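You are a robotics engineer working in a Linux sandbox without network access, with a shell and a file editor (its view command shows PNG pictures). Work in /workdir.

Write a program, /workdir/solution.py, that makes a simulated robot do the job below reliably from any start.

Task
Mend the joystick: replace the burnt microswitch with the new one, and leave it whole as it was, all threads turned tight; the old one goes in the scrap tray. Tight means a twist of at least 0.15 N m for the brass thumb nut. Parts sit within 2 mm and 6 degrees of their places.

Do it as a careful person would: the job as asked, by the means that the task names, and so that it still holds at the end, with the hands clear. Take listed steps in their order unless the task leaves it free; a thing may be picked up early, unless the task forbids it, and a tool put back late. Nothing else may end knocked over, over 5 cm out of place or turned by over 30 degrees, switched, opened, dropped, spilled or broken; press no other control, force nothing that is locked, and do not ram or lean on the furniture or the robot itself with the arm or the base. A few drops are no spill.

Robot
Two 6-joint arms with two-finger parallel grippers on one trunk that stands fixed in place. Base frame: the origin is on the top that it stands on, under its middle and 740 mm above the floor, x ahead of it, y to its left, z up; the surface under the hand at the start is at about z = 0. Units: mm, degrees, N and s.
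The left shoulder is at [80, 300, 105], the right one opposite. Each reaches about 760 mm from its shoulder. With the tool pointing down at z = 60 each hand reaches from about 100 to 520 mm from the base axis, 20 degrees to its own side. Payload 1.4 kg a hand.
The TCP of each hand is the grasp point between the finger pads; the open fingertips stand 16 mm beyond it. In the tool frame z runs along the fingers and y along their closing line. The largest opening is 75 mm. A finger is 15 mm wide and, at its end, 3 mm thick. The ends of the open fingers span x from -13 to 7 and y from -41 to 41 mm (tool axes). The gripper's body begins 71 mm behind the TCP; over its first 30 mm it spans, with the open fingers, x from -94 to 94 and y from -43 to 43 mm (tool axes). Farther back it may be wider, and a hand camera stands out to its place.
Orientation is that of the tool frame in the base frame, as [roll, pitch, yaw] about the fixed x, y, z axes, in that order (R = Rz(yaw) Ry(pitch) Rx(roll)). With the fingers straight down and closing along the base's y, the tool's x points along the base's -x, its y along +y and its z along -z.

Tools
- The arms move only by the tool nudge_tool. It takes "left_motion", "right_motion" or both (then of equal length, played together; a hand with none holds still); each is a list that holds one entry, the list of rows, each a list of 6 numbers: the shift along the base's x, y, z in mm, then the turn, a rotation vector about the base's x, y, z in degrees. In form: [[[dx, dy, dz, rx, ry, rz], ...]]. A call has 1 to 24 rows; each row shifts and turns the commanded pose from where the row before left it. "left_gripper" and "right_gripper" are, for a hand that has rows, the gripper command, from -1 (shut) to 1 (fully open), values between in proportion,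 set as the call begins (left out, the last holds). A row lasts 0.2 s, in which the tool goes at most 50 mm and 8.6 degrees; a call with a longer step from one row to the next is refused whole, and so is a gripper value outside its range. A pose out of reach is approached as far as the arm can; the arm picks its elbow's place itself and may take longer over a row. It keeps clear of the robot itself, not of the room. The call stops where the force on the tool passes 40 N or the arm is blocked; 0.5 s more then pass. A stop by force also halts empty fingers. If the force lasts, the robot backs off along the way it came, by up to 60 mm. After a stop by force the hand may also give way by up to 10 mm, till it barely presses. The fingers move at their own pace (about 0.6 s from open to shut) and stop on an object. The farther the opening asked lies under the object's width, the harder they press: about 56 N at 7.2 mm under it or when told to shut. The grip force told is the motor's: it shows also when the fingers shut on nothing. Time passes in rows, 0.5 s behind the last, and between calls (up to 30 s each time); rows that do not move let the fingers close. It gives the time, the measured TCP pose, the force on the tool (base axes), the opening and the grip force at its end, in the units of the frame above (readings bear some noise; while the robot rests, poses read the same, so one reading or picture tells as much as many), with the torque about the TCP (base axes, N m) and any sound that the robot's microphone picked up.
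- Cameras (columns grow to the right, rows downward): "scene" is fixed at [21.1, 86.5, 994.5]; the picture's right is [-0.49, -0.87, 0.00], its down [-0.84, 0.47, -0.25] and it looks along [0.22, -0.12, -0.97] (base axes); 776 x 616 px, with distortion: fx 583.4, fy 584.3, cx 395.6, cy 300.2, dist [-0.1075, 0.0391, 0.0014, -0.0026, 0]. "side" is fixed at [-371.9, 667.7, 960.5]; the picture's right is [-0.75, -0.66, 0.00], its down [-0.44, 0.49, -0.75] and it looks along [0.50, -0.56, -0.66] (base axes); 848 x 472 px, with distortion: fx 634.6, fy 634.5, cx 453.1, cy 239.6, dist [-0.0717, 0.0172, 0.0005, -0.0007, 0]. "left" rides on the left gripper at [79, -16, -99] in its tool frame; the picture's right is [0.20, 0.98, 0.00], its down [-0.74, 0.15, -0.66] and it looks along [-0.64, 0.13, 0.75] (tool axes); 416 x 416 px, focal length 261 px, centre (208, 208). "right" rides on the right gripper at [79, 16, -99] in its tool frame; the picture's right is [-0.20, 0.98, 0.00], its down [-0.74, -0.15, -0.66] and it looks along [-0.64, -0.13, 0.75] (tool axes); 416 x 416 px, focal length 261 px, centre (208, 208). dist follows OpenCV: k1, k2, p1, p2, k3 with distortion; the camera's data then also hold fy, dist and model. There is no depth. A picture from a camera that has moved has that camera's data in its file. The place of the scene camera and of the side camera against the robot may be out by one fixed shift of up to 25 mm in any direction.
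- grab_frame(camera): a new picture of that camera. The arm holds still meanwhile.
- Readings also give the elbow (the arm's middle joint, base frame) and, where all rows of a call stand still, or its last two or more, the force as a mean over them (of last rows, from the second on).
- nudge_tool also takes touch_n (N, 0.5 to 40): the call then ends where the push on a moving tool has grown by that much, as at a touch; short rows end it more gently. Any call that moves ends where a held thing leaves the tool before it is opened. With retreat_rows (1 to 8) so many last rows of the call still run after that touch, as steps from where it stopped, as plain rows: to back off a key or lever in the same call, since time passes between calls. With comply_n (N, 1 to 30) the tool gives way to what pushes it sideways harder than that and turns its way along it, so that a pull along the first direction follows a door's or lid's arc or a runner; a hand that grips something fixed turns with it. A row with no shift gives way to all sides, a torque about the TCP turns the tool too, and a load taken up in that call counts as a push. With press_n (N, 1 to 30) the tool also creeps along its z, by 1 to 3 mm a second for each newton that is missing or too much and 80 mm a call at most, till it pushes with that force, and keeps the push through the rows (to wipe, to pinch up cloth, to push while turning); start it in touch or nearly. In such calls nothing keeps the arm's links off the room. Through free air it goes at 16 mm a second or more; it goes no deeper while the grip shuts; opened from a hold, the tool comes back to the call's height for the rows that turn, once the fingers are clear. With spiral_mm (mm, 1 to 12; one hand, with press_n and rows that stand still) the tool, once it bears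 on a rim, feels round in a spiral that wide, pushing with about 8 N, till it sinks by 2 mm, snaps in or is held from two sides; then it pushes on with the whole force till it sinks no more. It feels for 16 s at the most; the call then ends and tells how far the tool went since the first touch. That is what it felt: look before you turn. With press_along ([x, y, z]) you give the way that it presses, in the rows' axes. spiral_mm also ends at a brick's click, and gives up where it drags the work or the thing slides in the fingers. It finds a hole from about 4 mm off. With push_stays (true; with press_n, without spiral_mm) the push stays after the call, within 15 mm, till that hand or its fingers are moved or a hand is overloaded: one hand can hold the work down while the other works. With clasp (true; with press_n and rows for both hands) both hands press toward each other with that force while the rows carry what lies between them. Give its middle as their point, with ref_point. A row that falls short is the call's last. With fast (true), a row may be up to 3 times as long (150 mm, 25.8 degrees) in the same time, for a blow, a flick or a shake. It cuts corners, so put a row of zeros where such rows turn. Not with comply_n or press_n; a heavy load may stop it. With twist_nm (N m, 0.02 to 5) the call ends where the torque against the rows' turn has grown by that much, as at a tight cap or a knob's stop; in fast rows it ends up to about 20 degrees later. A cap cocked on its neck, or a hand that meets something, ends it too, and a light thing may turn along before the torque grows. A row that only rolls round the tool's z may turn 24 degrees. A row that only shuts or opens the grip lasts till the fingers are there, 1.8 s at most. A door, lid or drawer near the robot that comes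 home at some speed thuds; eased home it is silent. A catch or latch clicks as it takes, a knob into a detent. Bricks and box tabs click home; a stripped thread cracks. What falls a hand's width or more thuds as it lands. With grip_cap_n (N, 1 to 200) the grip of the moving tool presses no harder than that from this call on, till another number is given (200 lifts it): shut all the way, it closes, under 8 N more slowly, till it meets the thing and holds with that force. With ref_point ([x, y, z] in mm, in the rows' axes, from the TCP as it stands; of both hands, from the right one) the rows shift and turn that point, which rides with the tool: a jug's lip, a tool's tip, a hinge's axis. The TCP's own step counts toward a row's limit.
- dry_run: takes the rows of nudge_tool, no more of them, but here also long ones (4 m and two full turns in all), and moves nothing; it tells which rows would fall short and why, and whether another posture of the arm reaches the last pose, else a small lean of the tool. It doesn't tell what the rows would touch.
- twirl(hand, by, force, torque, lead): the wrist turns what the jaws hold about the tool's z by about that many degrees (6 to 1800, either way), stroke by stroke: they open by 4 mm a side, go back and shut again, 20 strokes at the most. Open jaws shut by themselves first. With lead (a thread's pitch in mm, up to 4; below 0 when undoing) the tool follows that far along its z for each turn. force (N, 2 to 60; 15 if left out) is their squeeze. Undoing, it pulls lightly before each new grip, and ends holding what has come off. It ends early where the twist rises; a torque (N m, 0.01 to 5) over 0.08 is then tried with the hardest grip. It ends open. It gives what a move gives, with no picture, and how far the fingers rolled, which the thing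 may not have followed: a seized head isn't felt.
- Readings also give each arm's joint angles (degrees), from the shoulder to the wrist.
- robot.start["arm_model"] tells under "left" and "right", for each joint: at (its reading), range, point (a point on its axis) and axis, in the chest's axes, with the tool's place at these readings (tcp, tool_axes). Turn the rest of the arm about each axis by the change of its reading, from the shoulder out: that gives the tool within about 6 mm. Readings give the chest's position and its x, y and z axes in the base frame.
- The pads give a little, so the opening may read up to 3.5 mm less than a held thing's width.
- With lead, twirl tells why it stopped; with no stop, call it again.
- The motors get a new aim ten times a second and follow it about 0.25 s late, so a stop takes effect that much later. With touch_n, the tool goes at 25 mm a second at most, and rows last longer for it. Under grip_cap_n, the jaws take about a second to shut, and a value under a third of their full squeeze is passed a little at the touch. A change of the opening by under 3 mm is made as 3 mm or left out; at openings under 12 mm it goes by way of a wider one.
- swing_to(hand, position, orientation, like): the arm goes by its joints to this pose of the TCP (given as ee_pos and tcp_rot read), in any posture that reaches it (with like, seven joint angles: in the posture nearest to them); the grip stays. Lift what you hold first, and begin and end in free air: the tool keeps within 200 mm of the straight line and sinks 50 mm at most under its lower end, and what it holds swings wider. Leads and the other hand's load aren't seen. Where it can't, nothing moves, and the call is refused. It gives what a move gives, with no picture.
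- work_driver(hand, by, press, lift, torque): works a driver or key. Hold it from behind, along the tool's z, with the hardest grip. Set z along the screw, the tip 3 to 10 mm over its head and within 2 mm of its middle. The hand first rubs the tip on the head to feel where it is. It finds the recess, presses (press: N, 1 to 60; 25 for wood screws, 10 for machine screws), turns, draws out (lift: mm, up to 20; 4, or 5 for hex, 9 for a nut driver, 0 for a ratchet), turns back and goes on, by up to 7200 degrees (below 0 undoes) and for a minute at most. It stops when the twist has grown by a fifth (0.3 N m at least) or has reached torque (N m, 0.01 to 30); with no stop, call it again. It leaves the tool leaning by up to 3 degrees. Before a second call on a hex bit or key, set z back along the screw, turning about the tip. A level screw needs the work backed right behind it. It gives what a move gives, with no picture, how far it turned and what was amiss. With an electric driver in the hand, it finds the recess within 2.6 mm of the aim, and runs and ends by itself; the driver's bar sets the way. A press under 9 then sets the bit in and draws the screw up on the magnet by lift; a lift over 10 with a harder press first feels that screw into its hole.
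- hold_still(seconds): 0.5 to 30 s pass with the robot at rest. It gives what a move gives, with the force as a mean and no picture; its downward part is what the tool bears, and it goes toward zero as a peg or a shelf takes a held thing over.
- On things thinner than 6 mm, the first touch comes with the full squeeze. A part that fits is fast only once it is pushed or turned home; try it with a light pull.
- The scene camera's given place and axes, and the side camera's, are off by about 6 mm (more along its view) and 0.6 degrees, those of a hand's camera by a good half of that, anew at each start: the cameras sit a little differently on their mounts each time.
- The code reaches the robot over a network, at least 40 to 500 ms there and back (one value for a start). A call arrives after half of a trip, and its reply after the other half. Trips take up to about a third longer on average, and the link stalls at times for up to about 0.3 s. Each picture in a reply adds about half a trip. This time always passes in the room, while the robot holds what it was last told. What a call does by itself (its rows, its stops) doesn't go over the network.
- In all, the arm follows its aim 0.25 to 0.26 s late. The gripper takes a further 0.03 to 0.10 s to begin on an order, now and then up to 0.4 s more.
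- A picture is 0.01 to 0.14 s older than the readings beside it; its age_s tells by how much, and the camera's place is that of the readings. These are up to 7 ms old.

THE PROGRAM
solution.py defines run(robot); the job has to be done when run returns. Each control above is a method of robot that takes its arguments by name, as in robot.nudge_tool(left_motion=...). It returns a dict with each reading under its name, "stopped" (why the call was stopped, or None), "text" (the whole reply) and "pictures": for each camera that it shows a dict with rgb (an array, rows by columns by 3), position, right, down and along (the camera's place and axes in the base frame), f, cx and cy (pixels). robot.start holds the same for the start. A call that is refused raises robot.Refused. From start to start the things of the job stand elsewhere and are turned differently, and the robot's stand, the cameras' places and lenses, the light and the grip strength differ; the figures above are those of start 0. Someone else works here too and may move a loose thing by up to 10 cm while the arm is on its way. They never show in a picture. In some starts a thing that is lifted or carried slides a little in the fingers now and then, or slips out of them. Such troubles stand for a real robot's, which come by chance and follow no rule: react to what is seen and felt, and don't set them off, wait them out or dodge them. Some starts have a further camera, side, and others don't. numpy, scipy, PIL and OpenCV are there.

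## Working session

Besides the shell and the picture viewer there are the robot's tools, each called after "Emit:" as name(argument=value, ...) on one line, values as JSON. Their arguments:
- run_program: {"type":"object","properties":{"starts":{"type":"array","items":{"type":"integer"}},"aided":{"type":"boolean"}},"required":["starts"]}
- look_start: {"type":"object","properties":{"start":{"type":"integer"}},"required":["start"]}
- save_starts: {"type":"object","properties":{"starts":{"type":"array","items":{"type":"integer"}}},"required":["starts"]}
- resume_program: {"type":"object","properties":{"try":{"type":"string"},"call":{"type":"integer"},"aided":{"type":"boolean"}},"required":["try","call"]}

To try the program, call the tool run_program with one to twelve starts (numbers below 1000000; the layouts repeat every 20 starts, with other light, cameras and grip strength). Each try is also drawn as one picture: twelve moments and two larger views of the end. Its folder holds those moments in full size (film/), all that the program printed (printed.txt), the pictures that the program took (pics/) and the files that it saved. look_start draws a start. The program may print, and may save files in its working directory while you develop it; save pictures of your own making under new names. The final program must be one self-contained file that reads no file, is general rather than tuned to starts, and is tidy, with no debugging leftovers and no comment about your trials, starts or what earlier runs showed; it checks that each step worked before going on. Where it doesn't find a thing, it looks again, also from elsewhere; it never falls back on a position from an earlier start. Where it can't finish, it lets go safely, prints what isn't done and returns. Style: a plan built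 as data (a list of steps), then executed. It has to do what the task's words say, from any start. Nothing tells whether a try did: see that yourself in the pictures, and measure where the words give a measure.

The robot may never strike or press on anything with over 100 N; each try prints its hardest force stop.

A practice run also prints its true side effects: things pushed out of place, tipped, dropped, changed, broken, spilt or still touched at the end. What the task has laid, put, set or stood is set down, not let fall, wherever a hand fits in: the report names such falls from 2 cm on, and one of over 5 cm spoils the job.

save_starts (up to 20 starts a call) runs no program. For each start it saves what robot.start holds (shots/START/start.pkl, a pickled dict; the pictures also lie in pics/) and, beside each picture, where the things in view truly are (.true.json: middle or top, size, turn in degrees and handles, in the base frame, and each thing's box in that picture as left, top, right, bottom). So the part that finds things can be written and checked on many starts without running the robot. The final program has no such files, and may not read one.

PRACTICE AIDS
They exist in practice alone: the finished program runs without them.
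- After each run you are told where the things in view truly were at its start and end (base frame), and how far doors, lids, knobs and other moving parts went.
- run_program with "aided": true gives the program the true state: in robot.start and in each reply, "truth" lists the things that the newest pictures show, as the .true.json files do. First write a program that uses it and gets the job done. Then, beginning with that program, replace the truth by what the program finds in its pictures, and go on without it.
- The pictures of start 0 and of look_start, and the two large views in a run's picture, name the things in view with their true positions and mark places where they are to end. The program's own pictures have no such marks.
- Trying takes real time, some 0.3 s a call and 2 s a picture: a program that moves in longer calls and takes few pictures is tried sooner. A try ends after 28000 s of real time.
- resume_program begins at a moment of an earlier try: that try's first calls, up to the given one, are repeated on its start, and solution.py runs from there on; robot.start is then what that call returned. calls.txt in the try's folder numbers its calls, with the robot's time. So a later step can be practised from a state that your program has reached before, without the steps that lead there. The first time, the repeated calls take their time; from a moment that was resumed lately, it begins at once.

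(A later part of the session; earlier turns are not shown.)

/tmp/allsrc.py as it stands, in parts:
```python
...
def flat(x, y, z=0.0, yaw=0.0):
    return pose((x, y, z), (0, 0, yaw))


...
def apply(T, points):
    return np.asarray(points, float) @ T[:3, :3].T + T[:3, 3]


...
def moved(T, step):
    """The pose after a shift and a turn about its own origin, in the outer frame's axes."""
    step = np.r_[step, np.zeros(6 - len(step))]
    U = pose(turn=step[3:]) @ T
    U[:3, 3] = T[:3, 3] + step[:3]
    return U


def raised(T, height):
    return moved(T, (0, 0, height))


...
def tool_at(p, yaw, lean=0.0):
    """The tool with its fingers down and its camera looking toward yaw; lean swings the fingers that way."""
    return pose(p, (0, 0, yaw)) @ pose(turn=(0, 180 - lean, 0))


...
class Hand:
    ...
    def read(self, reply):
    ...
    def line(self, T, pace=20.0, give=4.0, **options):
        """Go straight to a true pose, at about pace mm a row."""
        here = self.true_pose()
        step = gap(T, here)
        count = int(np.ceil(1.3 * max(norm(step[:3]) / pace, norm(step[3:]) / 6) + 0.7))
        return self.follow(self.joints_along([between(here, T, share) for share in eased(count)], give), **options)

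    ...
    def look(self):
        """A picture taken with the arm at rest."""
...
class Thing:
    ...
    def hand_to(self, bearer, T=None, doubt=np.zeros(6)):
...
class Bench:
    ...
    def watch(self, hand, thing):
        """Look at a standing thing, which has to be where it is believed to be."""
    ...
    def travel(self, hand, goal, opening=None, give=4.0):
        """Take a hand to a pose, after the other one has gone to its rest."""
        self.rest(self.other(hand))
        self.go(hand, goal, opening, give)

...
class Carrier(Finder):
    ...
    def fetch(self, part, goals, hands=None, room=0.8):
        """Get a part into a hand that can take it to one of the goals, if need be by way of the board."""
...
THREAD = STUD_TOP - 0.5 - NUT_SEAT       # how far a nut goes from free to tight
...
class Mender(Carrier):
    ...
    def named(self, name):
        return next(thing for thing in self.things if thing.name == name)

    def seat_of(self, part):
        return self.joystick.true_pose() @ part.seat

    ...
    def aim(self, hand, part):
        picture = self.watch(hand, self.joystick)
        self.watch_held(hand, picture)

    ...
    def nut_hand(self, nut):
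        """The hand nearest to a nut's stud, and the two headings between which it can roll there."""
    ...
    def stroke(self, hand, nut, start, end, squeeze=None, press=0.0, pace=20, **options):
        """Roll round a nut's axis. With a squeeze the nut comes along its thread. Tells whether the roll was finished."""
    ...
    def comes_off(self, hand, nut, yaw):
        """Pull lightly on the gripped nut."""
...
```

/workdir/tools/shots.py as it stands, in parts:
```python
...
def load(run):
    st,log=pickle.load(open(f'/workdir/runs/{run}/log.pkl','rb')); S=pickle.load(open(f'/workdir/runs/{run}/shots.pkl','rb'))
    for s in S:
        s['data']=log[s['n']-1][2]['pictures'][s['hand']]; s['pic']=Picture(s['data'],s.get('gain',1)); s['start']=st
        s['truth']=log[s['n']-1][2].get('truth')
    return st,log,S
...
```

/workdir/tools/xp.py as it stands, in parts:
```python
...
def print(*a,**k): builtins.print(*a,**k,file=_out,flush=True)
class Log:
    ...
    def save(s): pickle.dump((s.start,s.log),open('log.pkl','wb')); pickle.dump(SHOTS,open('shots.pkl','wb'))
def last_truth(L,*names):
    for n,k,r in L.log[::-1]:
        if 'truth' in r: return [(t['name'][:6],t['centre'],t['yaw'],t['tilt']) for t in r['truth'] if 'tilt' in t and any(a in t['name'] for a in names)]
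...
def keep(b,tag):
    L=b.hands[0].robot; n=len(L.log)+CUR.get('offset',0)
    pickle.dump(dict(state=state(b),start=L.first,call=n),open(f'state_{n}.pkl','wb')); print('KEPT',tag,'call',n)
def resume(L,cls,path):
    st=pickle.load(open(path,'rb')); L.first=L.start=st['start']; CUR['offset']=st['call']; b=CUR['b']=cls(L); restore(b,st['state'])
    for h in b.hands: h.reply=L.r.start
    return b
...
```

```bash
cd /workdir && cat dev/j_mend.py; echo ------; cat solution.py; echo ------; cat tools/xp.py; echo -----; cat tools/shots.py tools/ld.py tools/plan.py
```

```text
# ---------------------------------------------------------------- the work on the joystick

NUT_GRIP = TIP + TIP_GAP                 # of the TCP over a nut's underside
THREAD = STUD_TOP - 0.5 - NUT_SEAT       # how far a nut goes from free to tight
FEELING = ((0, 0), (0, 0), (1.3, 0), (-1.3, 0), (0, 1.3), (0, -1.3))   # shifts, in the tool's axes, of one try after another


class Mender(Carrier):
    def __init__(self, robot):
        super().__init__(robot)
        self.joystick = self.add("joystick", JOYSTICK)
        self.tray = self.add("scrap tray", TRAY)
        self.add("new switch", SWITCH)
        for name, kind, z in (("link board", LINK, LINK_SEAT), ("gate plate", GATE, GATE_SEAT), ("dust guard", GUARD, GUARD_SEAT)):
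            self.add(name, kind, flat(0, 0, z), self.joystick)
        for name, side in (("left nut", 1), ("right nut", -1)):
            self.add(name, NUT, flat(0, side * STUD_Y, NUT_SEAT), self.joystick)

    def named(self, name):
        return next(thing for thing in self.things if thing.name == name)

    def seat_of(self, part):
        return self.joystick.true_pose() @ part.seat

    # --- plates and switches

    def park(self, part):
        """Take a part out and lay it on the board."""
        self.find(self.joystick)
        self.locate(part)
        if part.bearer is None and part.place[2, 3] < BOARD_TOP + 3:
            return
        self.set_down(part, self.fetch(part, lambda: self.free_places(part, self.joystick.place[:2, 3]), room=8))

    def identify(self, new):
        """Tell the burnt switch from the sound ones by its colour; its seat is the new switch's."""
        self.find(self.joystick)
        hand = min(self.hands, key=lambda hand: hand.distance(self.joystick.place[:3, 3]))
        votes = np.zeros(len(SWITCH_SEATS))
        for turn in (0, 50, -50):
            middle = self.joystick.heart()[:3, 3]
            if not self.over(hand, middle, hand.bearing(middle) + turn, 55):
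                continue
            picture = self.watch(hand, self.joystick)
            for k, seat in enumerate(SWITCH_SEATS):
                T, others = inv(hand.camera()) @ self.joystick.place @ seat, sum(self.scenery(hand), [])
                burnt, sound = (paint_share(paint(picture, [(kind.shape, T)], others)) for kind in (BURNT_SWITCH, SWITCH))
                votes[k] += burnt - sound
            if votes.max() > 0.15 and np.sort(votes)[-2] < 0:
                for k, seat in enumerate(SWITCH_SEATS):
                    name, kind = ("burnt switch", BURNT_SWITCH) if k == votes.argmax() else ("sound switch", SWITCH)
                    self.add(name, kind, seat, self.joystick)
                new.seat = SWITCH_SEATS[votes.argmax()]
                return
        raise Trouble("no switch looks burnt")

    def scrap(self, part):
        """Take a part out and lay it in the scrap tray."""
        self.find(self.joystick)
        self.find(self.tray)
        goal = self.fetch(part, lambda: [(0, self.tray.place @ flat(0, 0, TRAY_FLOOR, yaw)) for yaw in range(0, 360, 15)], room=-9)
        hand, goal = part.bearer, inv(self.tray.place) @ goal
        self.travel(hand, raised(self.tray.place @ goal @ inv(part.place), 40))
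        self.watch(hand, self.tray)
        hand.line(raised(self.tray.place @ goal @ inv(part.place), 26), 8)
        self.release(hand, None, self.lower(hand, self.tray.place @ goal), (1.5, 1.5, 0.3, 0.1, 0.1, 2))
        hand.line(raised(hand.true_pose(), 14), 8, give=12)
        self.watch(hand, part)

    def aim(self, hand, part):
        picture = self.watch(hand, self.joystick)
        self.watch_held(hand, picture)

    def mount(self, part):
        """Lower a part over its studs or pegs, on to its seat."""
        self.find(self.joystick)
        turns = (0, 180)[:1 + (part.kind.symmetry == 180)]
        goal = self.fetch(part, lambda: [(turn, self.seat_of(part) @ flat(0, 0, 0, turn)) for turn in turns])
        part.seat = inv(self.joystick.place) @ goal
        hand, entry = part.bearer, self.headroom(part, goal) - 5

        def tool(height, shift=(0, 0)):
            T = raised(self.seat_of(part), height) @ inv(part.place)
            return moved(T, flat(0, 0, 0, heading(T))[:3, :2] @ shift)

        self.travel(hand, tool(entry + 12))
        for shift in FEELING:
            self.aim(hand, part)
            hand.line(tool(entry + 4, shift), 4)
            hand.settle(tool(entry + 2.5, shift), 0.5, 3)
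            if self.sink(hand, tool(entry - 5.5, shift), 3) and self.sink(hand, tool(-2), 3.3):
                self.release(hand, self.joystick, self.seat_of(part))
                return self.check_seated(hand, part)
            self.belief.loosen(self.joystick.span, 3 * CREEP)
            hand.line(tool(entry + 9), 4, free=False)
        raise Trouble(f"the {part.name} does not go down on to its seat")

    def check_seated(self, hand, part):
        self.belief.loosen(self.joystick.span, 3 * CREEP)
        found = self.match(hand, self.watch(hand, self.joystick), [part], (1.5, 1.5, 1.5, 2, 2, 3))
        if not found.good or norm(found.step[:3]) > 1.9 or norm(found.step[3:]) > 4.5:
            part.adjust(found.step if found.good else np.zeros(6))
            part.hand_to(None, None, (2, 2, 2, 2, 2, 3))
            part.lost = not found.good
            raise Trouble(f"the {part.name} does not sit in its place")

    # --- thumb nuts

    def nut_hand(self, nut):
        """The hand nearest to a nut's stud, and the two headings between which it can roll there."""
        point = raised(self.seat_of(nut), THREAD + NUT_GRIP)[:3, 3]
        hand = min(self.hands, key=lambda hand: hand.distance(point))
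        ends = []
        for sense in (-1, 1):
            yaws = (hand.bearing(point) + sense * roll for roll in range(124, 20, -4))
            ends.append(next((yaw for yaw in yaws if hand.joints_for(tool_at(point, yaw), give=0.3, margin=4) is not None), None))
        if None in ends:
            raise Trouble(f"no hand reaches the {nut.name}")
        return hand, *ends

    def on_nut(self, nut, yaw, height=0.0):
        """The tool's pose round a nut on its stud."""
        return tool_at(raised(self.joystick.true_pose() @ nut.place, NUT_GRIP + height)[:3, 3], yaw)

    def straddle(self, hand, nut, yaw):
        """Bring the open fingers down on both sides of a nut."""
        self.travel(hand, self.on_nut(nut, yaw, 18), NUT.size[0] + NUT.room, give=10)
        self.watch(hand, self.joystick)
        hand.settle(self.on_nut(nut, yaw, 13), 1.5, 2, give=8)
        hand.line(self.on_nut(nut, yaw), 5)
        self.watch(hand, self.joystick)
        hand.settle(self.on_nut(nut, yaw), 1.0, 2)

    def stroke(self, hand, nut, start, end, squeeze=None, press=0.0, pace=20, **options):
        """Roll round a nut's axis. With a squeeze the nut comes along its thread. Tells whether the roll was finished."""
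        rise = (end - start) / 360 * PITCH if squeeze else 0.0
        poses = [self.on_nut(nut, start + (end - start) * s, rise * s - press) for s in eased(int(abs(end - start) / pace) + 1)]
        opening = NUT.size[0] + (-squeeze if squeeze else NUT.room)
        through = hand.follow(hand.joints_along(poses, 4), free=not squeeze, wait=1, opening=opening, fast=pace > 8, **options)
        if squeeze:
            if hand.squeeze < 4 or abs(hand.width - NUT.size[0]) > 3.6:
                raise Trouble(f"the fingers have no hold on the {nut.name}")
            nut.place[2, 3] += (end - start - wrap(end - heading(hand.true_pose()) + 60 * np.sign(start - end)) + 60 * np.sign(start - end)) / 360 * PITCH
        return through

    def comes_off(self, hand, nut, yaw):
        """Pull lightly on the gripped nut."""
        level = self.on_nut(nut, yaw)[2, 3]
        for height, least in ((4, 2.0), (8, 5.5)):
            hand.line(self.on_nut(nut, yaw, height), 2.5, free=False)
            if hand.true_pose()[2, 3] - level < least:
                hand.line(self.on_nut(nut, yaw), free=False)
                return False
        return True

    def unscrew(self, nut):
        """Turn a nut off its stud and lay it on the board."""
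        self.find(self.joystick)
        if nut.bearer is self.joystick:
            hand, low, high = self.nut_hand(nut)
            self.straddle(hand, nut, low)
            for count in range(20):
                self.stroke(hand, nut, low, high, 7 if count == 0 else 3)
                nut.place[2, 3] = min(nut.place[2, 3], NUT_SEAT + THREAD)
                if nut.place[2, 3] > NUT_SEAT + THREAD - 0.3 and self.comes_off(hand, nut, high):
                    break
                self.stroke(hand, nut, high, low)
                if count % 3 == 0:
                    self.watch(hand, self.joystick)
            else:
                raise Trouble(f"the {nut.name} does not come off")
            nut.hand_to(hand, flat(*raised(hand.true_pose(), -NUT_GRIP)[:3, 3], heading(hand.true_pose()) - 90))
        self.park(nut)

    def start_nut(self, nut):
        """Set a nut on its stud and turn it till the thread holds."""
        hand, low, high = self.nut_hand(nut)
        self.fetch(nut, lambda: [(0, raised(self.seat_of(nut), THREAD) @ flat(0, 0, 0, yaw)) for yaw in range(0, 360, 30)], [hand])

        def tool(height):
            T = tool_at((0, 0, 0), high)
            return moved(T, raised(self.seat_of(nut), THREAD + height)[:3, 3] - apply(T, nut.place[:3, 3]))

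        self.travel(hand, tool(10), give=8)
        self.aim(hand, nut)
        hand.line(tool(4), 3)
        hand.settle(tool(2.5), 0.5, 3)
        self.sink(hand, tool(-2), 9)
        nut.hand_to(self.joystick, raised(self.seat_of(nut), THREAD))
        for count in range(3):
            self.stroke(hand, nut, high, low, 3, press=2)
            self.stroke(hand, nut, low, high)
        return hand, low, high


------
exec(open('/workdir/tools/xp.py').read())
def run(robot):
    L=Log(robot)
    try: job(L)
    except Exception: print(traceback.format_exc())
    finally: L.save()
def job(L):
    st=pickle.load(open('/workdir/runs/008_start2/state_end.pkl','rb')); L.first=L.start=st['start']; CUR['offset']=183
    b=CUR['b']=Mender(L)
    for h in b.hands:
        d=dict(st['hands'][h.name]); b.belief.doubt[np.ix_(h.span,h.span)]=d.pop('error_doubt'); h.__dict__.update(d)
    T=st['things']; c=T['joy'][0][:3,3]
    b.joystick.hand_to(None,raised(T['joy'][0],10),(.5,.5,.1,.1,.1,.3))
    b.board.kind=slab(260,600,10,'blue'); b.board.shape=b.board.kind.shape; b.board.hand_to(None,T['board'][0]); b.beyond.hand_to(None,b.board.place@flat(248,0))
    for a,n in (('link','link board'),('gate','gate plate'),('guard','dust guard'),('nut1','left nut'),('nut-1','right nut'),('tray','scrap tray')):
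        b.named(n).hand_to(None,T[a][0],(2,2,.2,.1,.1,1.5))
    new=b.named('new switch'); P=T['new'][0]; print(P)
    new.hand_to(None,P,(4,4,.2,.1,.1,3))
    b.identify(new); keep(b,'id')
    b.scrap(b.named('burnt switch')); print(last_truth(L,'switch')); keep(b,'scrapped')
    h=b.hands[0]
    if b.over(h,b.joystick.heart()[:3,3]+(-25,0,0),0,45): b.watch(h,b.joystick)
    for yaw in (-120,-80,-30,10):
        if b.over(h,new.heart()[:3,3],yaw,40):
            pic=h.look(); P=new.place
            for z in (0,10):
                for a in (0,180):
                    top=apply(P,(0,0,10)); eye=h.camera()[:3,3]; p=eye+(top-eye)*(z+10-eye[2])/(top[2]-eye[2]); b.rate(h,pic,new,flat(p[0],p[1],z,yaw_of(P)+a),(4,4,1,.5,.5,4))
            b.sight(h,new,pic)
    keep(b,'seen')
    b.mount(new); print(last_truth(L,'switch')); keep(b,'switch')
    for n in ('link board','gate plate','dust guard'): b.mount(b.named(n)); print(last_truth(L,n,'joystick')); keep(b,n)
------
# experiment harness: exec'd by solution.py during development
import glob,sys,pickle,json,time,os,builtins,traceback,copy
exec(open('/workdir/tools/ld.py').read())
_out=open('dev.txt','w')
def print(*a,**k): builtins.print(*a,**k,file=_out,flush=True)
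class Log:
    def __init__(s,robot): s.r=robot; s.first=s.start=robot.start; s.Refused=robot.Refused; s.log=[]; s.verbose=False
    def __getattr__(s,n):
        if n.startswith('__'): raise AttributeError(n)
        def f(**k):
            r=getattr(s.r,n)(**k); s.log.append((n,k,r))
            ex=[l for l in r['text'].split('\n') if not any(l.startswith(p) for p in ['left_','right_','time','chest','taken','left joints','right joints'])]
            if n!='grab_frame' and (r['stopped'] or n!='nudge_tool' or s.verbose or ex): print('   #%d'%len(s.log),n,{a:b for a,b in k.items() if 'motion' not in a},r['stopped'],ex,r.get('time_s'))
            return r
        return f
    def save(s): pickle.dump((s.start,s.log),open('log.pkl','wb')); pickle.dump(SHOTS,open('shots.pkl','wb'))
def last_truth(L,*names):
    for n,k,r in L.log[::-1]:
        if 'truth' in r: return [(t['name'][:6],t['centre'],t['yaw'],t['tilt']) for t in r['truth'] if 'tilt' in t and any(a in t['name'] for a in names)]
SHOTS=[]; CUR={}
def state(b):
    return copy.deepcopy(dict(hands=[{k:v for k,v in h.__dict__.items() if k not in('chain','robot','held','belief','reply')} for h in b.hands],doubt=b.belief.doubt,
        things=[(t.name,[k for k,v in globals().items() if v is t.kind and k.isupper()] or (*t.kind.size,t.kind.colour),t.place,t.bearer and t.bearer.name,t.lost,t.seat,{k:v for k,v in t.__dict__.items() if k not in('belief','name','kind','shape','place','bearer','lost','seat','span')}) for t in b.things]))
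def restore(b,st):
    for h,d in zip(b.hands,st['hands']): h.__dict__.update(copy.deepcopy(d)); h.held=None
    for k,(name,kind,place,bearer,lost,seat,extra) in enumerate(copy.deepcopy(st['things'])):
        kind=globals()[kind[0]] if isinstance(kind,list) else slab(*kind)
        if k>=len(b.things): b.add(name,kind)
        t=b.things[k]; t.kind,t.shape,t.place,t.lost,t.seat=kind,kind.shape,place,lost,seat; t.__dict__.update(extra)
        t.bearer=next((x for x in b.hands+b.things if x.name==bearer),None)
        if isinstance(t.bearer,Hand): t.bearer.held=t
    b.belief.doubt=st['doubt'].copy()
def keep(b,tag):
    L=b.hands[0].robot; n=len(L.log)+CUR.get('offset',0)
    pickle.dump(dict(state=state(b),start=L.first,call=n),open(f'state_{n}.pkl','wb')); print('KEPT',tag,'call',n)
def resume(L,cls,path):
    st=pickle.load(open(path,'rb')); L.first=L.start=st['start']; CUR['offset']=st['call']; b=CUR['b']=cls(L); restore(b,st['state'])
    for h in b.hands: h.reply=L.r.start
    return b
def wrapm(cls,name,before=None,after=None):
    if not hasattr(cls,name): return
    f=getattr(cls,name)
    def g(self,*a,**k):
        if before: before(self,*a,**k)
        r=f(self,*a,**k)
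        if after: after(r,self,*a,**k)
        return r
    setattr(cls,name,g)
def num(h): return '#%d'%len(h.robot.log)
def where():
    return '/'.join(f.name for f in traceback.extract_stack() if f.filename=='/tmp/allsrc.py' and f.name not in('look','match','<genexpr>','watch','run','work','attempt'))
def _look(r,h):
    if 'b' in CUR: SHOTS.append(dict(tag=where(),n=len(h.robot.log),hand=h.name,gain=h.gain,state=state(CUR['b'])))
wrapm(Hand,'look',after=_look)
def _match(r,b,h,pic,group,doubt):
    if 'rate' not in where(): print('    fit',num(h),where().split('/')[-1],group[0].name,'%.2f %d'%(r.share,r.amount),r.step if r.good else 'BAD')
wrapm(Bench,'match',after=_match)
wrapm(Finder,'rate',after=lambda r,b,h,p,t,g,d: r[0]>.1 and print('    rate',num(h),t.name,'%.2f'%r[0],g[:3,3].round(),round(yaw_of(g)),'%.2f %d'%(r[2].share,r[2].amount),r[2].step))
def report(h,T,tag): print('   ',tag,num(h),'miss',gap(h.true_pose(),T),'F',h.force,'w',h.width,h.squeeze,'t',h.reply.get('time_s'))
wrapm(Hand,'line',after=lambda r,h,T,*a,**k: report(h,T,where().split('/')[-1] if 'settle' not in where() else 'trim'))
wrapm(Hand,'jaws',after=lambda r,h,o,**k: print('    jaws',num(h),o,h.width,h.squeeze,h.force))
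wrapm(Bench,'go',after=lambda r,b,h,T,*a: print('    go',num(h),h.name,T[:3,3].round(),round(heading(T)),'miss',gap(h.true_pose(),T),'t',h.reply.get('time_s')))
wrapm(Mender,'stroke',after=lambda r,b,h,nut,s,e,*a,**k: print('    stroke',num(h),round(s),round(e),a,k,'miss',gap(h.true_pose(),b.on_nut(nut,e)),'F',h.force,'M',h.reply[h.name+'_ft_torque'][2],'w',h.width,h.squeeze,'h %.2f'%(nut.place[2,3]-NUT_SEAT),'t',h.reply.get('time_s')))
for _n in ('pick','set_down','park','mount','scrap','unscrew','start_nut','screw_on','tighten','identify','inspect'):
    def _b(b,p,*a,_n=_n,**k): print('==',_n,p.name,num(b.hands[0]),*[x.name if isinstance(x,Hand) else (x[:3,3].round(1),round(yaw_of(x))) for x in a if isinstance(x,(Hand,np.ndarray))])
    wrapm(Mender,_n,before=_b)
-----
import sys,os; os.makedirs('/tmp/mock',exist_ok=True); _cwd=os.getcwd(); os.chdir('/tmp/mock'); sys.path.insert(0,'/workdir/tools')
exec(open('/workdir/tools/xp.py').read()); _quiet=print
say=builtins.print
class Dummy:
    def __init__(s,st): s.start=st; s.log=[]
def load(run):
    st,log=pickle.load(open(f'/workdir/runs/{run}/log.pkl','rb')); S=pickle.load(open(f'/workdir/runs/{run}/shots.pkl','rb'))
    for s in S:
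        s['data']=log[s['n']-1][2]['pictures'][s['hand']]; s['pic']=Picture(s['data'],s.get('gain',1)); s['start']=st
        s['truth']=log[s['n']-1][2].get('truth')
    return st,log,S
def bench(s):
    b=Mender(Dummy(s['start'])); restore(b,s['state']); return b,b.hands[s['hand']=='right'],s['pic']
def overlay(s,names,sc=3,size=None,fitted=True):
    b,h,pic=bench(s); outs=[]; c=None
    for n in names:
        t=b.named(n); g=b.group(t)
        f=b.match(h,pic,g,(1.5,1.5,1.5,1,1,1.5) if fitted else np.full(6,1e-3)); outs.append(f.outline)
        if c is None: c=pic.project(apply(inv(h.camera()),t.heart()[:3,3]))
    return draw(pic,outs,sc,size and (c[0]-size[0]/2,c[1]-size[1]/2,*size),label=f"{s['tag'][-22:]} {s['n']}")
if __name__=='__main__':
    st,log,S=load(sys.argv[1]); sc=float(sys.argv[3]); box=eval(sys.argv[4])
    sel=[s for s in S if any(a==str(s['n']) or (not a.isdigit() and a in s['tag']) for a in sys.argv[5:])]
    mont([draw(s['pic'],[],sc,box,label=f"{s['tag'][-22:]} {s['n']}") for s in sel],int(sys.argv[2]))
import glob,sys,pickle,json
_src=''.join(open(f).read() for f in sorted(glob.glob('/workdir/dev/[a-w]_*.py')))
exec(compile(_src,'/tmp/allsrc.py','exec')); open('/tmp/allsrc.py','w').write(_src)
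np.set_printoptions(precision=2,suppress=True,linewidth=220)
def draw(pic,outs,sc=3,box=None,gam=.7,label=''):
    im=(255*np.clip(pic.rgb[...,::-1],0,1)**gam).astype(np.uint8)
    if box is None: box=(0,0,*pic.size)
    x,y,w,h=map(int,box); x=int(np.clip(x,0,pic.size[0]-w)); y=int(np.clip(y,0,pic.size[1]-h))
    im=cv2.resize(im[y:y+h,x:x+w],None,fx=sc,fy=sc,interpolation=cv2.INTER_CUBIC)
    for k,o in enumerate(outs):
        if o is None or not len(o.at): continue
        g=o.match(np.zeros(len(o.at)),.6)[2]/o.weight
        for a,s,gg in zip(o.at,o.span,g):
            p=((a-.6*s-(x,y)+.5)*sc-.5)*16; q=((a+.6*s-(x,y)+.5)*sc-.5)*16
            cv2.line(im,tuple(p.astype(int)),tuple(q.astype(int)),[(0,255,0),(255,255,0),(255,255,255)][k%3] if gg>.5 else (255,0,255),1,cv2.LINE_AA,4)
    cv2.putText(im,label,(4,14),0,.5,(0,255,255),1)
    return im
def mont(ims,cols,out='/workdir/out/m.png'):
    H=max(i.shape[0] for i in ims);W=max(i.shape[1] for i in ims); rows=-(-len(ims)//cols)
    c=np.zeros((rows*H,cols*W,3),np.uint8)
    for k,i in enumerate(ims): c[k//cols*H:k//cols*H+i.shape[0],k%cols*W:k%cols*W+i.shape[1]]=i
    cv2.imwrite(out,c)
# offline check of the motion planning on a layout: perfect sight, kinematic robot
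import sys,os; sys.path.insert(0,'/workdir/tools'); os.makedirs('/tmp/mock/'+sys.argv[1],exist_ok=True); os.chdir('/tmp/mock/'+sys.argv[1])
exec(open('/workdir/tools/xp.py').read())
from mock import Mock
n=int(sys.argv[1]); L=Log(Mock(n)); b=Mender(L)
tr=list({(t['name'],t['centre'][2]<50):t for f in glob.glob(f'/workdir/shots/{n}/pics/*.true.json') for t in json.load(open(f))['things'] if 'centre' in t}.values())
c=[t['centre'] for t in tr if t['name']=='dust guard'][0]
b.joystick.hand_to(None,flat(c[0],c[1],10)); b.board.kind=slab(260,600,10,'blue'); b.board.shape=b.board.kind.shape; b.board.hand_to(None,flat(c[0]+72,c[1])); b.beyond.hand_to(None,b.board.place@flat(248,0))
new=b.named('new switch')
for t in tr:
    if t['name']=='scrap tray': b.tray.hand_to(None,flat(*t['centre'][:2],10,t['yaw']))
    if t['name']=='microswitch' and t['centre'][2]<50: new.hand_to(None,flat(*t['centre'][:2],t['centre'][2]-5,t['yaw']))
if b.tray.lost: b.tray.hand_to(None,flat(c[0]-8,c[1]-215,10))
if new.lost: new.hand_to(None,flat(c[0]-50,c[1]+160,10,77))
Bench.match=lambda s,h,p,g,d: Fit(np.eye(4),.9,50,np.zeros(6),np.zeros((6,6)),np.zeros(6))
Hand.look=lambda s:None
for h in b.hands: h.lag[:]=0; h.learn_lag=lambda *a:None
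def sink(s,h,T,short): h.line(T,2.5,free=False); return short>2
Carrier.sink=sink
t0=time.time()
try:
    P=b.beyond.place; b.beyond.place=None
    for h in b.hands: b.rest(h)
    b.beyond.place=P
    order=['left nut','right nut']
    for k in order: b.unscrew(b.named(k))
    for k in ('dust guard','gate plate','link board'): b.park(b.named(k))
    for k,seat in enumerate(SWITCH_SEATS): b.add(*(("burnt switch", BURNT_SWITCH) if k==1 else ("sound switch", SWITCH)),seat,b.joystick)
    new.seat=SWITCH_SEATS[1]
    b.scrap(b.named('burnt switch')); b.mount(new)
    for k in ('link board','gate plate','dust guard'): b.mount(b.named(k))
    for k in order[::-1]: b.start_nut(b.named(k)); h=b.nut_hand(b.named(k))[0]; h.line(raised(h.true_pose(),20),give=12)
    res='ok'
except Exception as e: print(traceback.format_exc()); res=repr(e); TB=e.__traceback__
picks=[l.split() for l in open('dev.txt') if l.startswith('== pick') or l.startswith('== set_down')]
builtins.print(n,c[:2],res,'cpu %.0f'%(time.time()-t0),'t',L.r.r['time_s'],''.join(p[5][0] if p[1]=='pick' else '.' for p in picks))
```

```bash
cd /workdir && ls runs runs/010_start2 && tail -30 runs/010_start2/dev.txt | cut -c1-220 && cat runs/010_start2/printed.txt | head -30; python3 -c "
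import pickle
st,log=pickle.load(open('runs/010_start2/log.pkl','rb'))
for n,k,r in log[::-1]:
    if 'truth' in r:
        for t in r['truth']: print(t)
        break
"
```

```text
runs:
002_start0
003_start0
004_start0
005_start1
005_start10
005_start2
005_start7
006_start0
006_start2
007_start0
007_start2
008_start19
008_start2
009_start2
010_start2

runs/010_start2:
calls.txt
dev.txt
film
film.png
log.pkl
pics
printed.txt
shots.pkl
solution.py
state_186.pkl
state_205.pkl
state_215.pkl
state_241.pkl
state_264.pkl
state_288.pkl
state_318.pkl
    jaws #114 52.5 55.4 20.1 [-1.1  0.7  1.3]
    pick #115 miss [ 0.53 -0.66 -0.81  0.07  0.09 -0.03] F [-1.1 -0.2 -0.5] w 55.4 20.1 t 498.4
    fit #116 watch_held dust guard 0.88 114 [-0.04  0.66 -0.07  0.03 -0.29  0.06]
    fit #116 watch_held dust guard 0.88 114 [-0.05  0.69 -0.05  0.06 -0.51  0.08]
    go #117 left [248.  91. 159.] -90 miss [ 0.5  -0.8  -0.68  0.03  0.05  0.12] t 501.8
    fit #118 sight joystick 0.71 80 [ 0.3  -0.44 -0.21 -0.26  0.23 -0.13]
    fit #118 watch_held dust guard 0.86 110 [-0.09  0.01 -0.03  0.08 -0.12 -0.02]
    fit #118 watch_held dust guard 0.86 110 [-0.09  0.01 -0.04  0.1  -0.21 -0.01]
    mount #119 miss [-0.14 -0.49  0.64  0.24 -0.04 -0.19] F [ 0.4 -1.2  0.4] w 55.4 20.0 t 503.6
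    trim #120 miss [ 0.23  0.66 -0.58 -0.08  0.07 -0.06] F [ 0.8 -0.3  0.6] w 55.4 19.7 t 504.4
    trim #121 miss [ 0.01  0.88 -0.74  0.23  0.14  0.23] F [-0.7  1.  -1.2] w 55.4 19.4 t 505.2
    trim #122 miss [ 0.78 -1.34  1.81 -0.66 -0.49 -0.04] F [0.  0.2 0.4] w 55.4 20.0 t 506.0
    sink #123 miss [ 0.34 -0.89  5.09 -0.43 -0.45 -0.26] F [-0.1 -1.9  7.2] w 55.4 20.8 t 507.8
    mount #124 miss [-0.23 -0.52 -0.06 -0.35 -0.07 -0.08] F [-0.6  0.7 -0.1] w 55.4 20.2 t 509.2
    fit #125 sight joystick 0.73 81 [-0.08 -0.06 -0.02 -0.22  0.16  0.08]
    fit #125 watch_held dust guard 0.86 111 [ 0.04 -0.09 -0.01  0.79 -0.14 -0.02]
    fit #125 watch_held dust guard 0.87 112 [ 0.02  0.    0.09  1.01 -0.22  0.04]
    mount #126 miss [-0.74  1.47 -0.06  0.31 -0.14  0.07] F [ 1.1 -1.1  0.3] w 55.4 20.3 t 510.8
    trim #127 miss [-0.18  0.74  0.15  0.14 -0.16 -0.33] F [-0.6  0.5 -0.2] w 55.4 20.0 t 511.6
    trim #128 miss [-0.08  0.28 -1.17  0.15  0.22 -0.05] F [ 0.5 -0.3 -0.8] w 55.4 19.5 t 512.4
    trim #129 miss [ 1.04 -0.6   0.54  0.03 -0.19  0.  ] F [ 0.9  0.  -1. ] w 55.4 19.8 t 513.2
    sink #130 miss [-0.06 -0.08  0.49  0.08 -0.02 -0.01] F [ 1.8 -1.   0.8] w 55.4 19.9 t 515.0
    sink #131 miss [-0.7   1.    1.8   0.07  0.09  0.04] F [ 1.3 -0.7  2.3] w 55.4 20.3 t 517.0
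    release #132 miss [-0.11 -0.3   0.92 -0.14 -0.13 -0.2 ] F [0.4 0.2 0. ] w 55.4 20.0 t 517.9
    jaws #133 70 70.2 0.2 [ 0.   0.4 -1.4]
    release #134 miss [ 0.67 -0.34 -1.62 -0.19  0.08  0.03] F [-0.2  0.3  0.8] w 70.2 0.0 t 521.1
    fit #135 sight joystick 0.73 200 [-0.24  0.22 -0.73 -0.48 -0.03 -0.08]
    fit #135 check_seated dust guard 0.86 115 [-0.14  0.76  0.7   0.6  -0.25  0.01]
[('dust g', [248.0, 91.0, 118.0], -90.0, 0), ('arcade', [248.0, 90.0, 70.0], -90.0, 0), ('joysti', [320.0, 90.0, 5.0], -90.0, 0), ('joysti', [580.0, 27.0, 133.0], -92.0, 0)]
KEPT dust guard call 318
{'name': 'microswitch', 'centre': [223.0, 90.0, 93.0], 'size': [28.0, 24.0, 10.0], 'yaw': 90.0, 'tilt': 0, 'foot_top_z': [88.0, 98.0]}
{'name': 'microswitch', 'centre': [249.0, 64.0, 93.0], 'size': [28.0, 24.0, 10.0], 'yaw': -180.0, 'tilt': 0, 'foot_top_z': [88.0, 98.0]}
{'name': 'microswitch', 'centre': [274.0, 90.0, 93.0], 'size': [28.0, 24.0, 10.0], 'yaw': -90.0, 'tilt': 0, 'foot_top_z': [88.0, 98.0]}
{'name': 'microswitch', 'centre': [248.0, 115.0, 93.0], 'size': [28.0, 24.0, 10.0], 'yaw': 0.0, 'tilt': 0, 'foot_top_z': [88.0, 98.0]}
{'name': 'link board', 'centre': [249.0, 89.0, 101.0], 'size': [106.0, 56.0, 7.0], 'yaw': -90.0, 'tilt': 0, 'foot_top_z': [98.0, 105.0]}
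{'name': 'gate plate', 'centre': [249.0, 89.0, 109.0], 'size': [106.0, 56.0, 9.0], 'yaw': -90.0, 'tilt': 0, 'foot_top_z': [105.0, 114.0]}
{'name': 'dust guard', 'centre': [248.0, 91.0, 118.0], 'size': [106.0, 56.0, 8.0], 'yaw': -90.0, 'tilt': 0, 'foot_top_z': [114.0, 122.0]}
{'name': 'brass thumb nut', 'centre': [239.0, 179.0, 17.0], 'size': [24.0, 24.0, 13.0], 'yaw': -100.0, 'tilt': 0, 'foot_top_z': [10.0, 23.0]}
{'name': 'brass thumb nut', 'centre': [293.0, 238.0, 17.0], 'size': [24.0, 24.0, 13.0], 'yaw': -19.0, 'tilt': 0, 'foot_top_z': [10.0, 23.0]}
{'name': 'burnt microswitch', 'centre': [241.0, -127.0, 19.0], 'size': [28.0, 24.0, 10.0], 'yaw': 30.0, 'tilt': 0, 'foot_top_z': [14.0, 24.0]}
{'name': 'scrap tray', 'top': [240.0, -125.0, 14.0], 'size': [80.0, 60.0], 'yaw': -90.0}
{'name': 'arcade joystick', 'centre': [248.0, 90.0, 70.0], 'size': [150.0, 100.0, 119.0], 'yaw': -90.0, 'tilt': 0, 'foot_top_z': [10.0, 129.0]}
{'name': 'joystick kit board', 'centre': [320.0, 90.0, 5.0], 'size': [600.0, 260.0, 10.0], 'yaw': -90.0, 'tilt': 0, 'foot_top_z': [0.0, 10.0]}
{'name': 'scrap tray', 'centre': [240.0, -125.0, 21.0], 'size': [90.0, 70.0, 22.0], 'yaw': -90.0, 'tilt': 0, 'foot_top_z': [10.0, 32.0]}
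{'name': 'joystick leaflet', 'centre': [580.0, 27.0, 133.0], 'size': [420.0, 193.0, 265.0], 'yaw': -92.0, 'tilt': 0, 'foot_top_z': [0.0, 265.0]}
```

```bash
cd /workdir && grep -n "stroke\|twirl\|comes" runs/008_start2/dev.txt | head -60 | cut -c1-200; cat tools/x2.py | head -60
```

```text
def make(L):
    b=Bench(L); tr=list({(t['name'],t['centre'][2]<50):t for t in truth_of(L) if 'centre' in t}.values()); c=[t['centre'] for t in tr if t['name']=='dust guard'][0]
    joy=b.add('joy',JOYSTICK,flat(c[0],c[1])); b.add('board',BOARD,flat(c[0]+72,c[1]))
    b.add('link',LINK,flat(0,0,97.6),joy); b.add('gate',GATE,flat(0,0,104.6),joy); b.add('guard',GUARD,flat(0,0,113.6),joy)
    for k in (1,-1): b.add('nut%d'%k,NUT,flat(0,45*k,121.6),joy)
    b.add('wall',Shape().prism(rectangle(100,500,at=(270,0)),0,270,'any').done(),flat(c[0],c[1]))
    for t in tr:
        if t['name']=='scrap tray' and 'centre' in t: b.add('tray',TRAY,flat(*t['centre'][:2],10,t['yaw']))
        if t['name']=='microswitch' and t['centre'][2]<50: b.add('new',SWITCH,flat(*t['centre'][:2],t['centre'][2]-5,t['yaw']))
    for h in b.hands.values(): h.find_mount(Picture(L.start['pictures'][h.name]))
    return b,{t.name:t for t in b.things}
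def roll_range(h,p):
    out=p[:2]-h.chain.points[0,:2]; bear=np.degrees(np.arctan2(out[1],out[0])); ends=[]
    for s in (-1,1):
        for a in range(130,60,-3):
            if h.joints_for(tool_at(p,bear+s*a),give=.3,margin=4) is not None: break
        ends.append(bear+s*a)
    return ends
def stroke(h,p,y0,y1,z0,z1,opening,tail=(),**k):
    sh=eased(int(abs(y1-y0)/20)+1)
    P=[tool_at((p[0],p[1],z0+(z1-z0)*s),y0+(y1-y0)*s) for s in sh]+[tool_at((p[0],p[1],z1+d),y1) for d in tail]
    return h.follow(h.joints_along(P,4),wait=1,opening=opening,fast=True,**k)
def unscrew(b,h,nut,joy):
    p=nut.true_pose()[:3,3]+(0,0,17.5); lo,hi=roll_range(h,p); print('range',lo,hi)
    b.travel(h,tool_at(p+(0,0,22),(lo+hi)/2-60,5),42); snap(b,h,'n0',joy)
    A=tool_at(p+(0,0,17),lo); b.travel(h,A); snap(b,h,'n1',joy); h.settle(A,1.5)
    A=tool_at(p,lo); h.line(A,5); report(h,A,'down'); snap(b,h,'n2',joy); h.settle(A,1.)
    z=p[2]; rise=(hi-lo)/360*1.0
    for k in range(17):
        stroke(h,p,lo,hi,z,z+rise,21,tail=(2,4),free=False); z+=rise
        A=tool_at((p[0],p[1],z),hi); report(h,A,'turned'); print('   grip',h.reply[h.name+'_gripper_force'],h.reply[h.name+'_ft_torque'])
        up=h.true_pose()[2,3]-z
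        if k==0 or k>9: snap(b,h,'t'); print(last_truth(b.robot,'nut'))
        if up>2.8 and k>7:
            h.line(moved(A,(0,0,9)),3,free=False); report(h,A,'pull')
            if h.true_pose()[2,3]-z>6.5: break
        nut.place[2,3]+=rise
        stroke(h,p,hi,lo,z,z,40); A=tool_at((p[0],p[1],z),lo); report(h,A,'back')
        if k%4==1: snap(b,h,'b',joy); report(h,A,'seen')
    nut.hand_to(h,flat(*h.true_pose()[:2,3],h.true_pose()[2,3]-17.5))
    h.line(moved(h.true_pose(),(0,0,10)),5,give=10); pic=snap(b,h,'off',joy); print(last_truth(b.robot,'nut'))
    f=b.sight_held(h,nut,pic,(1.5,1.5,1.5,2,2,0)); print('held',f.share,nut.place[:3,3],nut.true_pose()[:3,3])
def put(b,h,t,T,opening,hover=12):
    A=T@inv(t.place); b.travel(h,moved(A,(0,0,hover))); pic=snap(b,h,'put0'); f=b.sight_held(h,t,pic,(1,2,1,2,1,1)); print('held',round(f.share,2),f.good and f.step)
    h.line(moved(A,(0,0,2)),4); report(h,A,'near')
    for d in (0,-2,-4): h.line(moved(A,(0,0,d)),1.5,free=False); report(h,A,'set %d'%d)
    pass; snap(b,h,'put1'); print(last_truth(b.robot,t.name[:3]))
    t.hand_to(None,T); h.line(A,free=False); h.jaws(opening); h.line(moved(A,(0,0,22)),8); pic=snap(b,h,'put2'); print(last_truth(b.robot,t.name[:3]))
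    f=b.sight(h,t,pic,(3,3,0,0,0,2)); print('lies',f.share,t.place[:3,3],yaw_of(t.place))
def take_plate(b,h,t,joy,yaw,lean):
    p=t.true_pose()[:3,3]+(0,0,5-2.5+TIP+6*np.sin(np.radians(lean))); A=tool_at(p,yaw,lean)
    b.travel(h,moved(A,(0,0,22)),75); snap(b,h,'p0',joy); h.settle(moved(A,(0,0,14)),1.5); h.line(A,4); report(h,A,'down'); snap(b,h,'p1',joy); h.settle(A,.7)
    h.jaws(52); report(h,A,'shut'); print('   grip',h.reply[h.name+'_gripper_force']); snap(b,h,'p2',joy); t.hand_to(h)
    T=h.true_pose()
    for z in (6,141-t.true_pose()[2,3]):
        B=moved(T,(0,0,z)); h.line(B,3); report(h,B,'lift'); pic=snap(b,h,'p3',joy); f=b.sight_held(h,t,pic,(1,2,1,2,1,1)); print('held',round(f.share,2),f.good and f.step,last_truth(b.robot,'link','gate','guard'))
```

```bash
cd /workdir && cat > solution.py <<'EOF'
exec(open('/workdir/tools/xp.py').read())
def run(robot):
    L=Log(robot)
    try: job(L)
    except Exception: print(traceback.format_exc())
    finally: L.save()
def tr(L,h):
    h.look(); print('      truth',last_truth(L,'brass','arcade'))
def job(L):
    b=resume(L,Mender,'/workdir/runs/010_start2/state_318.pkl')
    nut=b.named('left nut'); hand,low,high=b.nut_hand(nut); print(hand.name,low,high)
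    b.fetch(nut, lambda: [(0, raised(b.seat_of(nut), THREAD) @ flat(0, 0, 0, yaw)) for yaw in range(0, 360, 30)], [hand])
    def tool(height):
        T = tool_at((0, 0, 0), high)
        return moved(T, raised(b.seat_of(nut), THREAD + height)[:3, 3] - apply(T, nut.place[:3, 3]))
    b.travel(hand, tool(12), give=8)
    b.aim(hand, nut); print(nut.place[:3,3],last_truth(L,'brass','arcade')); keep(b,'over')
    hand.line(tool(3),2.5); b.aim(hand,nut); print(last_truth(L,'brass','arcade'))
    for d in (0,-2,-4):
        hand.line(tool(d),2,free=False); tr(L,hand)
    nut.hand_to(b.joystick, raised(b.seat_of(nut), THREAD))
    for count in range(8):
        b.stroke(hand, nut, high, low, 3, press=2 if count<2 else 0); tr(L,hand)
        if count==1: print('off?',b.comes_off(hand,nut,low))
        b.stroke(hand, nut, low, high); 
        b.watch(hand,b.joystick); print('      truth',last_truth(L,'brass','arcade'))
    keep(b,'run down')
    for count in range(3):
        for a in np.arange(high,low+29,-30):
            b.stroke(hand,nut,a,a-30,3,pace=8); tr(L,hand)
        b.stroke(hand, nut, a-30, high)
        b.watch(hand,b.joystick)
    keep(b,'end')
EOF
```

```text
(no output)
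```

Emit:
resume_program(try="010_start2", call=318, aided=true)

```text
start 2: the program ran to its end; ended at 527 s after 3 calls; force stops 0; side effects: none; picture: runs/011_start2/film.png
truly, at the start (base frame, mm): microswitch middle [83.0, 101.0, 5.0], turned -78.0 degrees; link board middle [248.0, 90.0, 101.0], turned -90.0 degrees; gate plate middle [248.0, 90.0, 109.0], turned -90.0 degrees; dust guard middle [248.0, 90.0, 118.0], turned -90.0 degrees; brass thumb nut middle [248.0, 135.0, 128.0], turned -90.0 degrees; brass thumb nut middle [248.0, 45.0, 128.0], turned -90.0 degrees; burnt microswitch middle [222.0, 90.0, 93.0], turned 90.0 degrees; scrap tray top [240.0, -125.0, 14.0], turned -90.0 degrees; joystick kit board middle [320.0, 90.0, 5.0], turned -90.0 degrees; scrap tray middle [240.0, -125.0, 21.0], turned -90.0 degrees; arcade joystick middle [248.0, 90.0, 70.0], turned -90.0 degrees; duster middle [299.0, 535.0, 23.0], its own corners [[287.0, 623.0, 25.0], [280.0, 537.0, 5.0], [260.0, 479.0, 10.0], [378.0, 536.0, 6.0]], 19% lying open; rag tub middle [290.0, 535.0, 20.0], turned -90.0 degrees; hinges case middle [657.0, -415.0, 32.0], turned -95.0 degrees; fuses case middle [667.0, 442.0, 32.0], turned -92.0 degrees; joystick leaflet middle [580.0, 27.0, 133.0], turned -92.0 degrees
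truly, at the end (base frame, mm): microswitch middle [224.0, 93.0, 99.0], turned 89.0 degrees; microswitch middle [274.0, 90.0, 93.0], turned -90.0 degrees; microswitch middle [248.0, 115.0, 93.0], turned 0.0 degrees; link board middle [248.0, 90.0, 105.0], turned -90.0 degrees; gate plate middle [248.0, 90.0, 113.0], turned -90.0 degrees; dust guard middle [248.0, 90.0, 121.0], turned -90.0 degrees; brass thumb nut middle [239.0, 179.0, 17.0], turned -100.0 degrees; brass thumb nut middle [293.0, 238.0, 17.0], turned -19.0 degrees; burnt microswitch middle [241.0, -128.0, 19.0], turned 30.0 degrees; scrap tray top [240.0, -125.0, 14.0], turned -90.0 degrees; arcade joystick middle [248.0, 90.0, 70.0], turned -90.0 degrees; joystick kit board middle [320.0, 90.0, 5.0], turned -90.0 degrees; duster middle [299.0, 535.0, 23.0], its own corners [[287.0, 623.0, 25.0], [280.0, 537.0, 5.0], [260.0, 479.0, 10.0], [378.0, 536.0, 6.0]], 19% lying open; rag tub middle [290.0, 535.0, 20.0], turned -90.0 degrees; scrap tray middle [240.0, -125.0, 21.0], turned -90.0 degrees; joystick leaflet middle [580.0, 27.0, 133.0], turned -92.0 degrees
```

```bash
cd /workdir && cat runs/011_start2/dev.txt | cut -c1-220; head -5 runs/011_start2/calls.txt | cut -c1-200; tail -5 runs/011_start2/calls.txt | cut -c1-200; tail -3 runs/010_start2/calls.txt | cut -c1-200; wc -l runs/01[01]_start2/calls.txt
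```

```text
left -161.21885679782363 78.78114320217637
== pick left nut #0 left (array([-0. ,  0. , 17.2]), 180)
    go #1 left [245. 225.  52.] -10 miss [ 0.62  0.1  -2.17  0.9  -3.02 -0.54] t 526.9
    fit #2 sight left nut 0.00 0 BAD
    fit #3 sight left nut 0.00 0 BAD
Traceback (most recent call last):
  File "solution.py", line 4, in run
    try: job(L)
         ~~~^^^
  File "solution.py", line 12, in job
    b.fetch(nut, lambda: [(0, raised(b.seat_of(nut), THREAD) @ flat(0, 0, 0, yaw)) for yaw in range(0, 360, 30)], [hand])
    ~~~~~~~^^^^^^^^^^^^^^^^^^^^^^^^^^^^^^^^^^^^^^^^^^^^^^^^^^^^^^^^^^^^^^^^^^^^^^^^^^^^^^^^^^^^^^^^^^^^^^^^^^^^^^^^^^^^^^
  File "/tmp/allsrc.py", line 1296, in fetch
    self.pick(part, *way[:2])
    ~~~~~~~~~^^^^^^^^^^^^^^^^
  File "<string>", line 45, in g
  File "/tmp/allsrc.py", line 1307, in pick
    self.watch(hand, base)
    ~~~~~~~~~~^^^^^^^^^^^^
  File "/tmp/allsrc.py", line 978, in watch
    raise Trouble(f"the {thing.name} is not where it was")
<run_path>.Trouble: the left nut is not where it was

1 1.9 s nudge_tool
2 5.2 s nudge_tool
3 5.2 s grab_frame
4 6.9 s nudge_tool
5 7.0 s grab_frame
317 522.2 s nudge_tool
318 522.3 s grab_frame
319 526.9 s nudge_tool
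320 527.0 s grab_frame
321 527.2 s grab_frame
316 519.3 s nudge_tool
317 521.1 s nudge_tool
318 521.2 s grab_frame
  318 runs/010_start2/calls.txt
  321 runs/011_start2/calls.txt
  639 total
```

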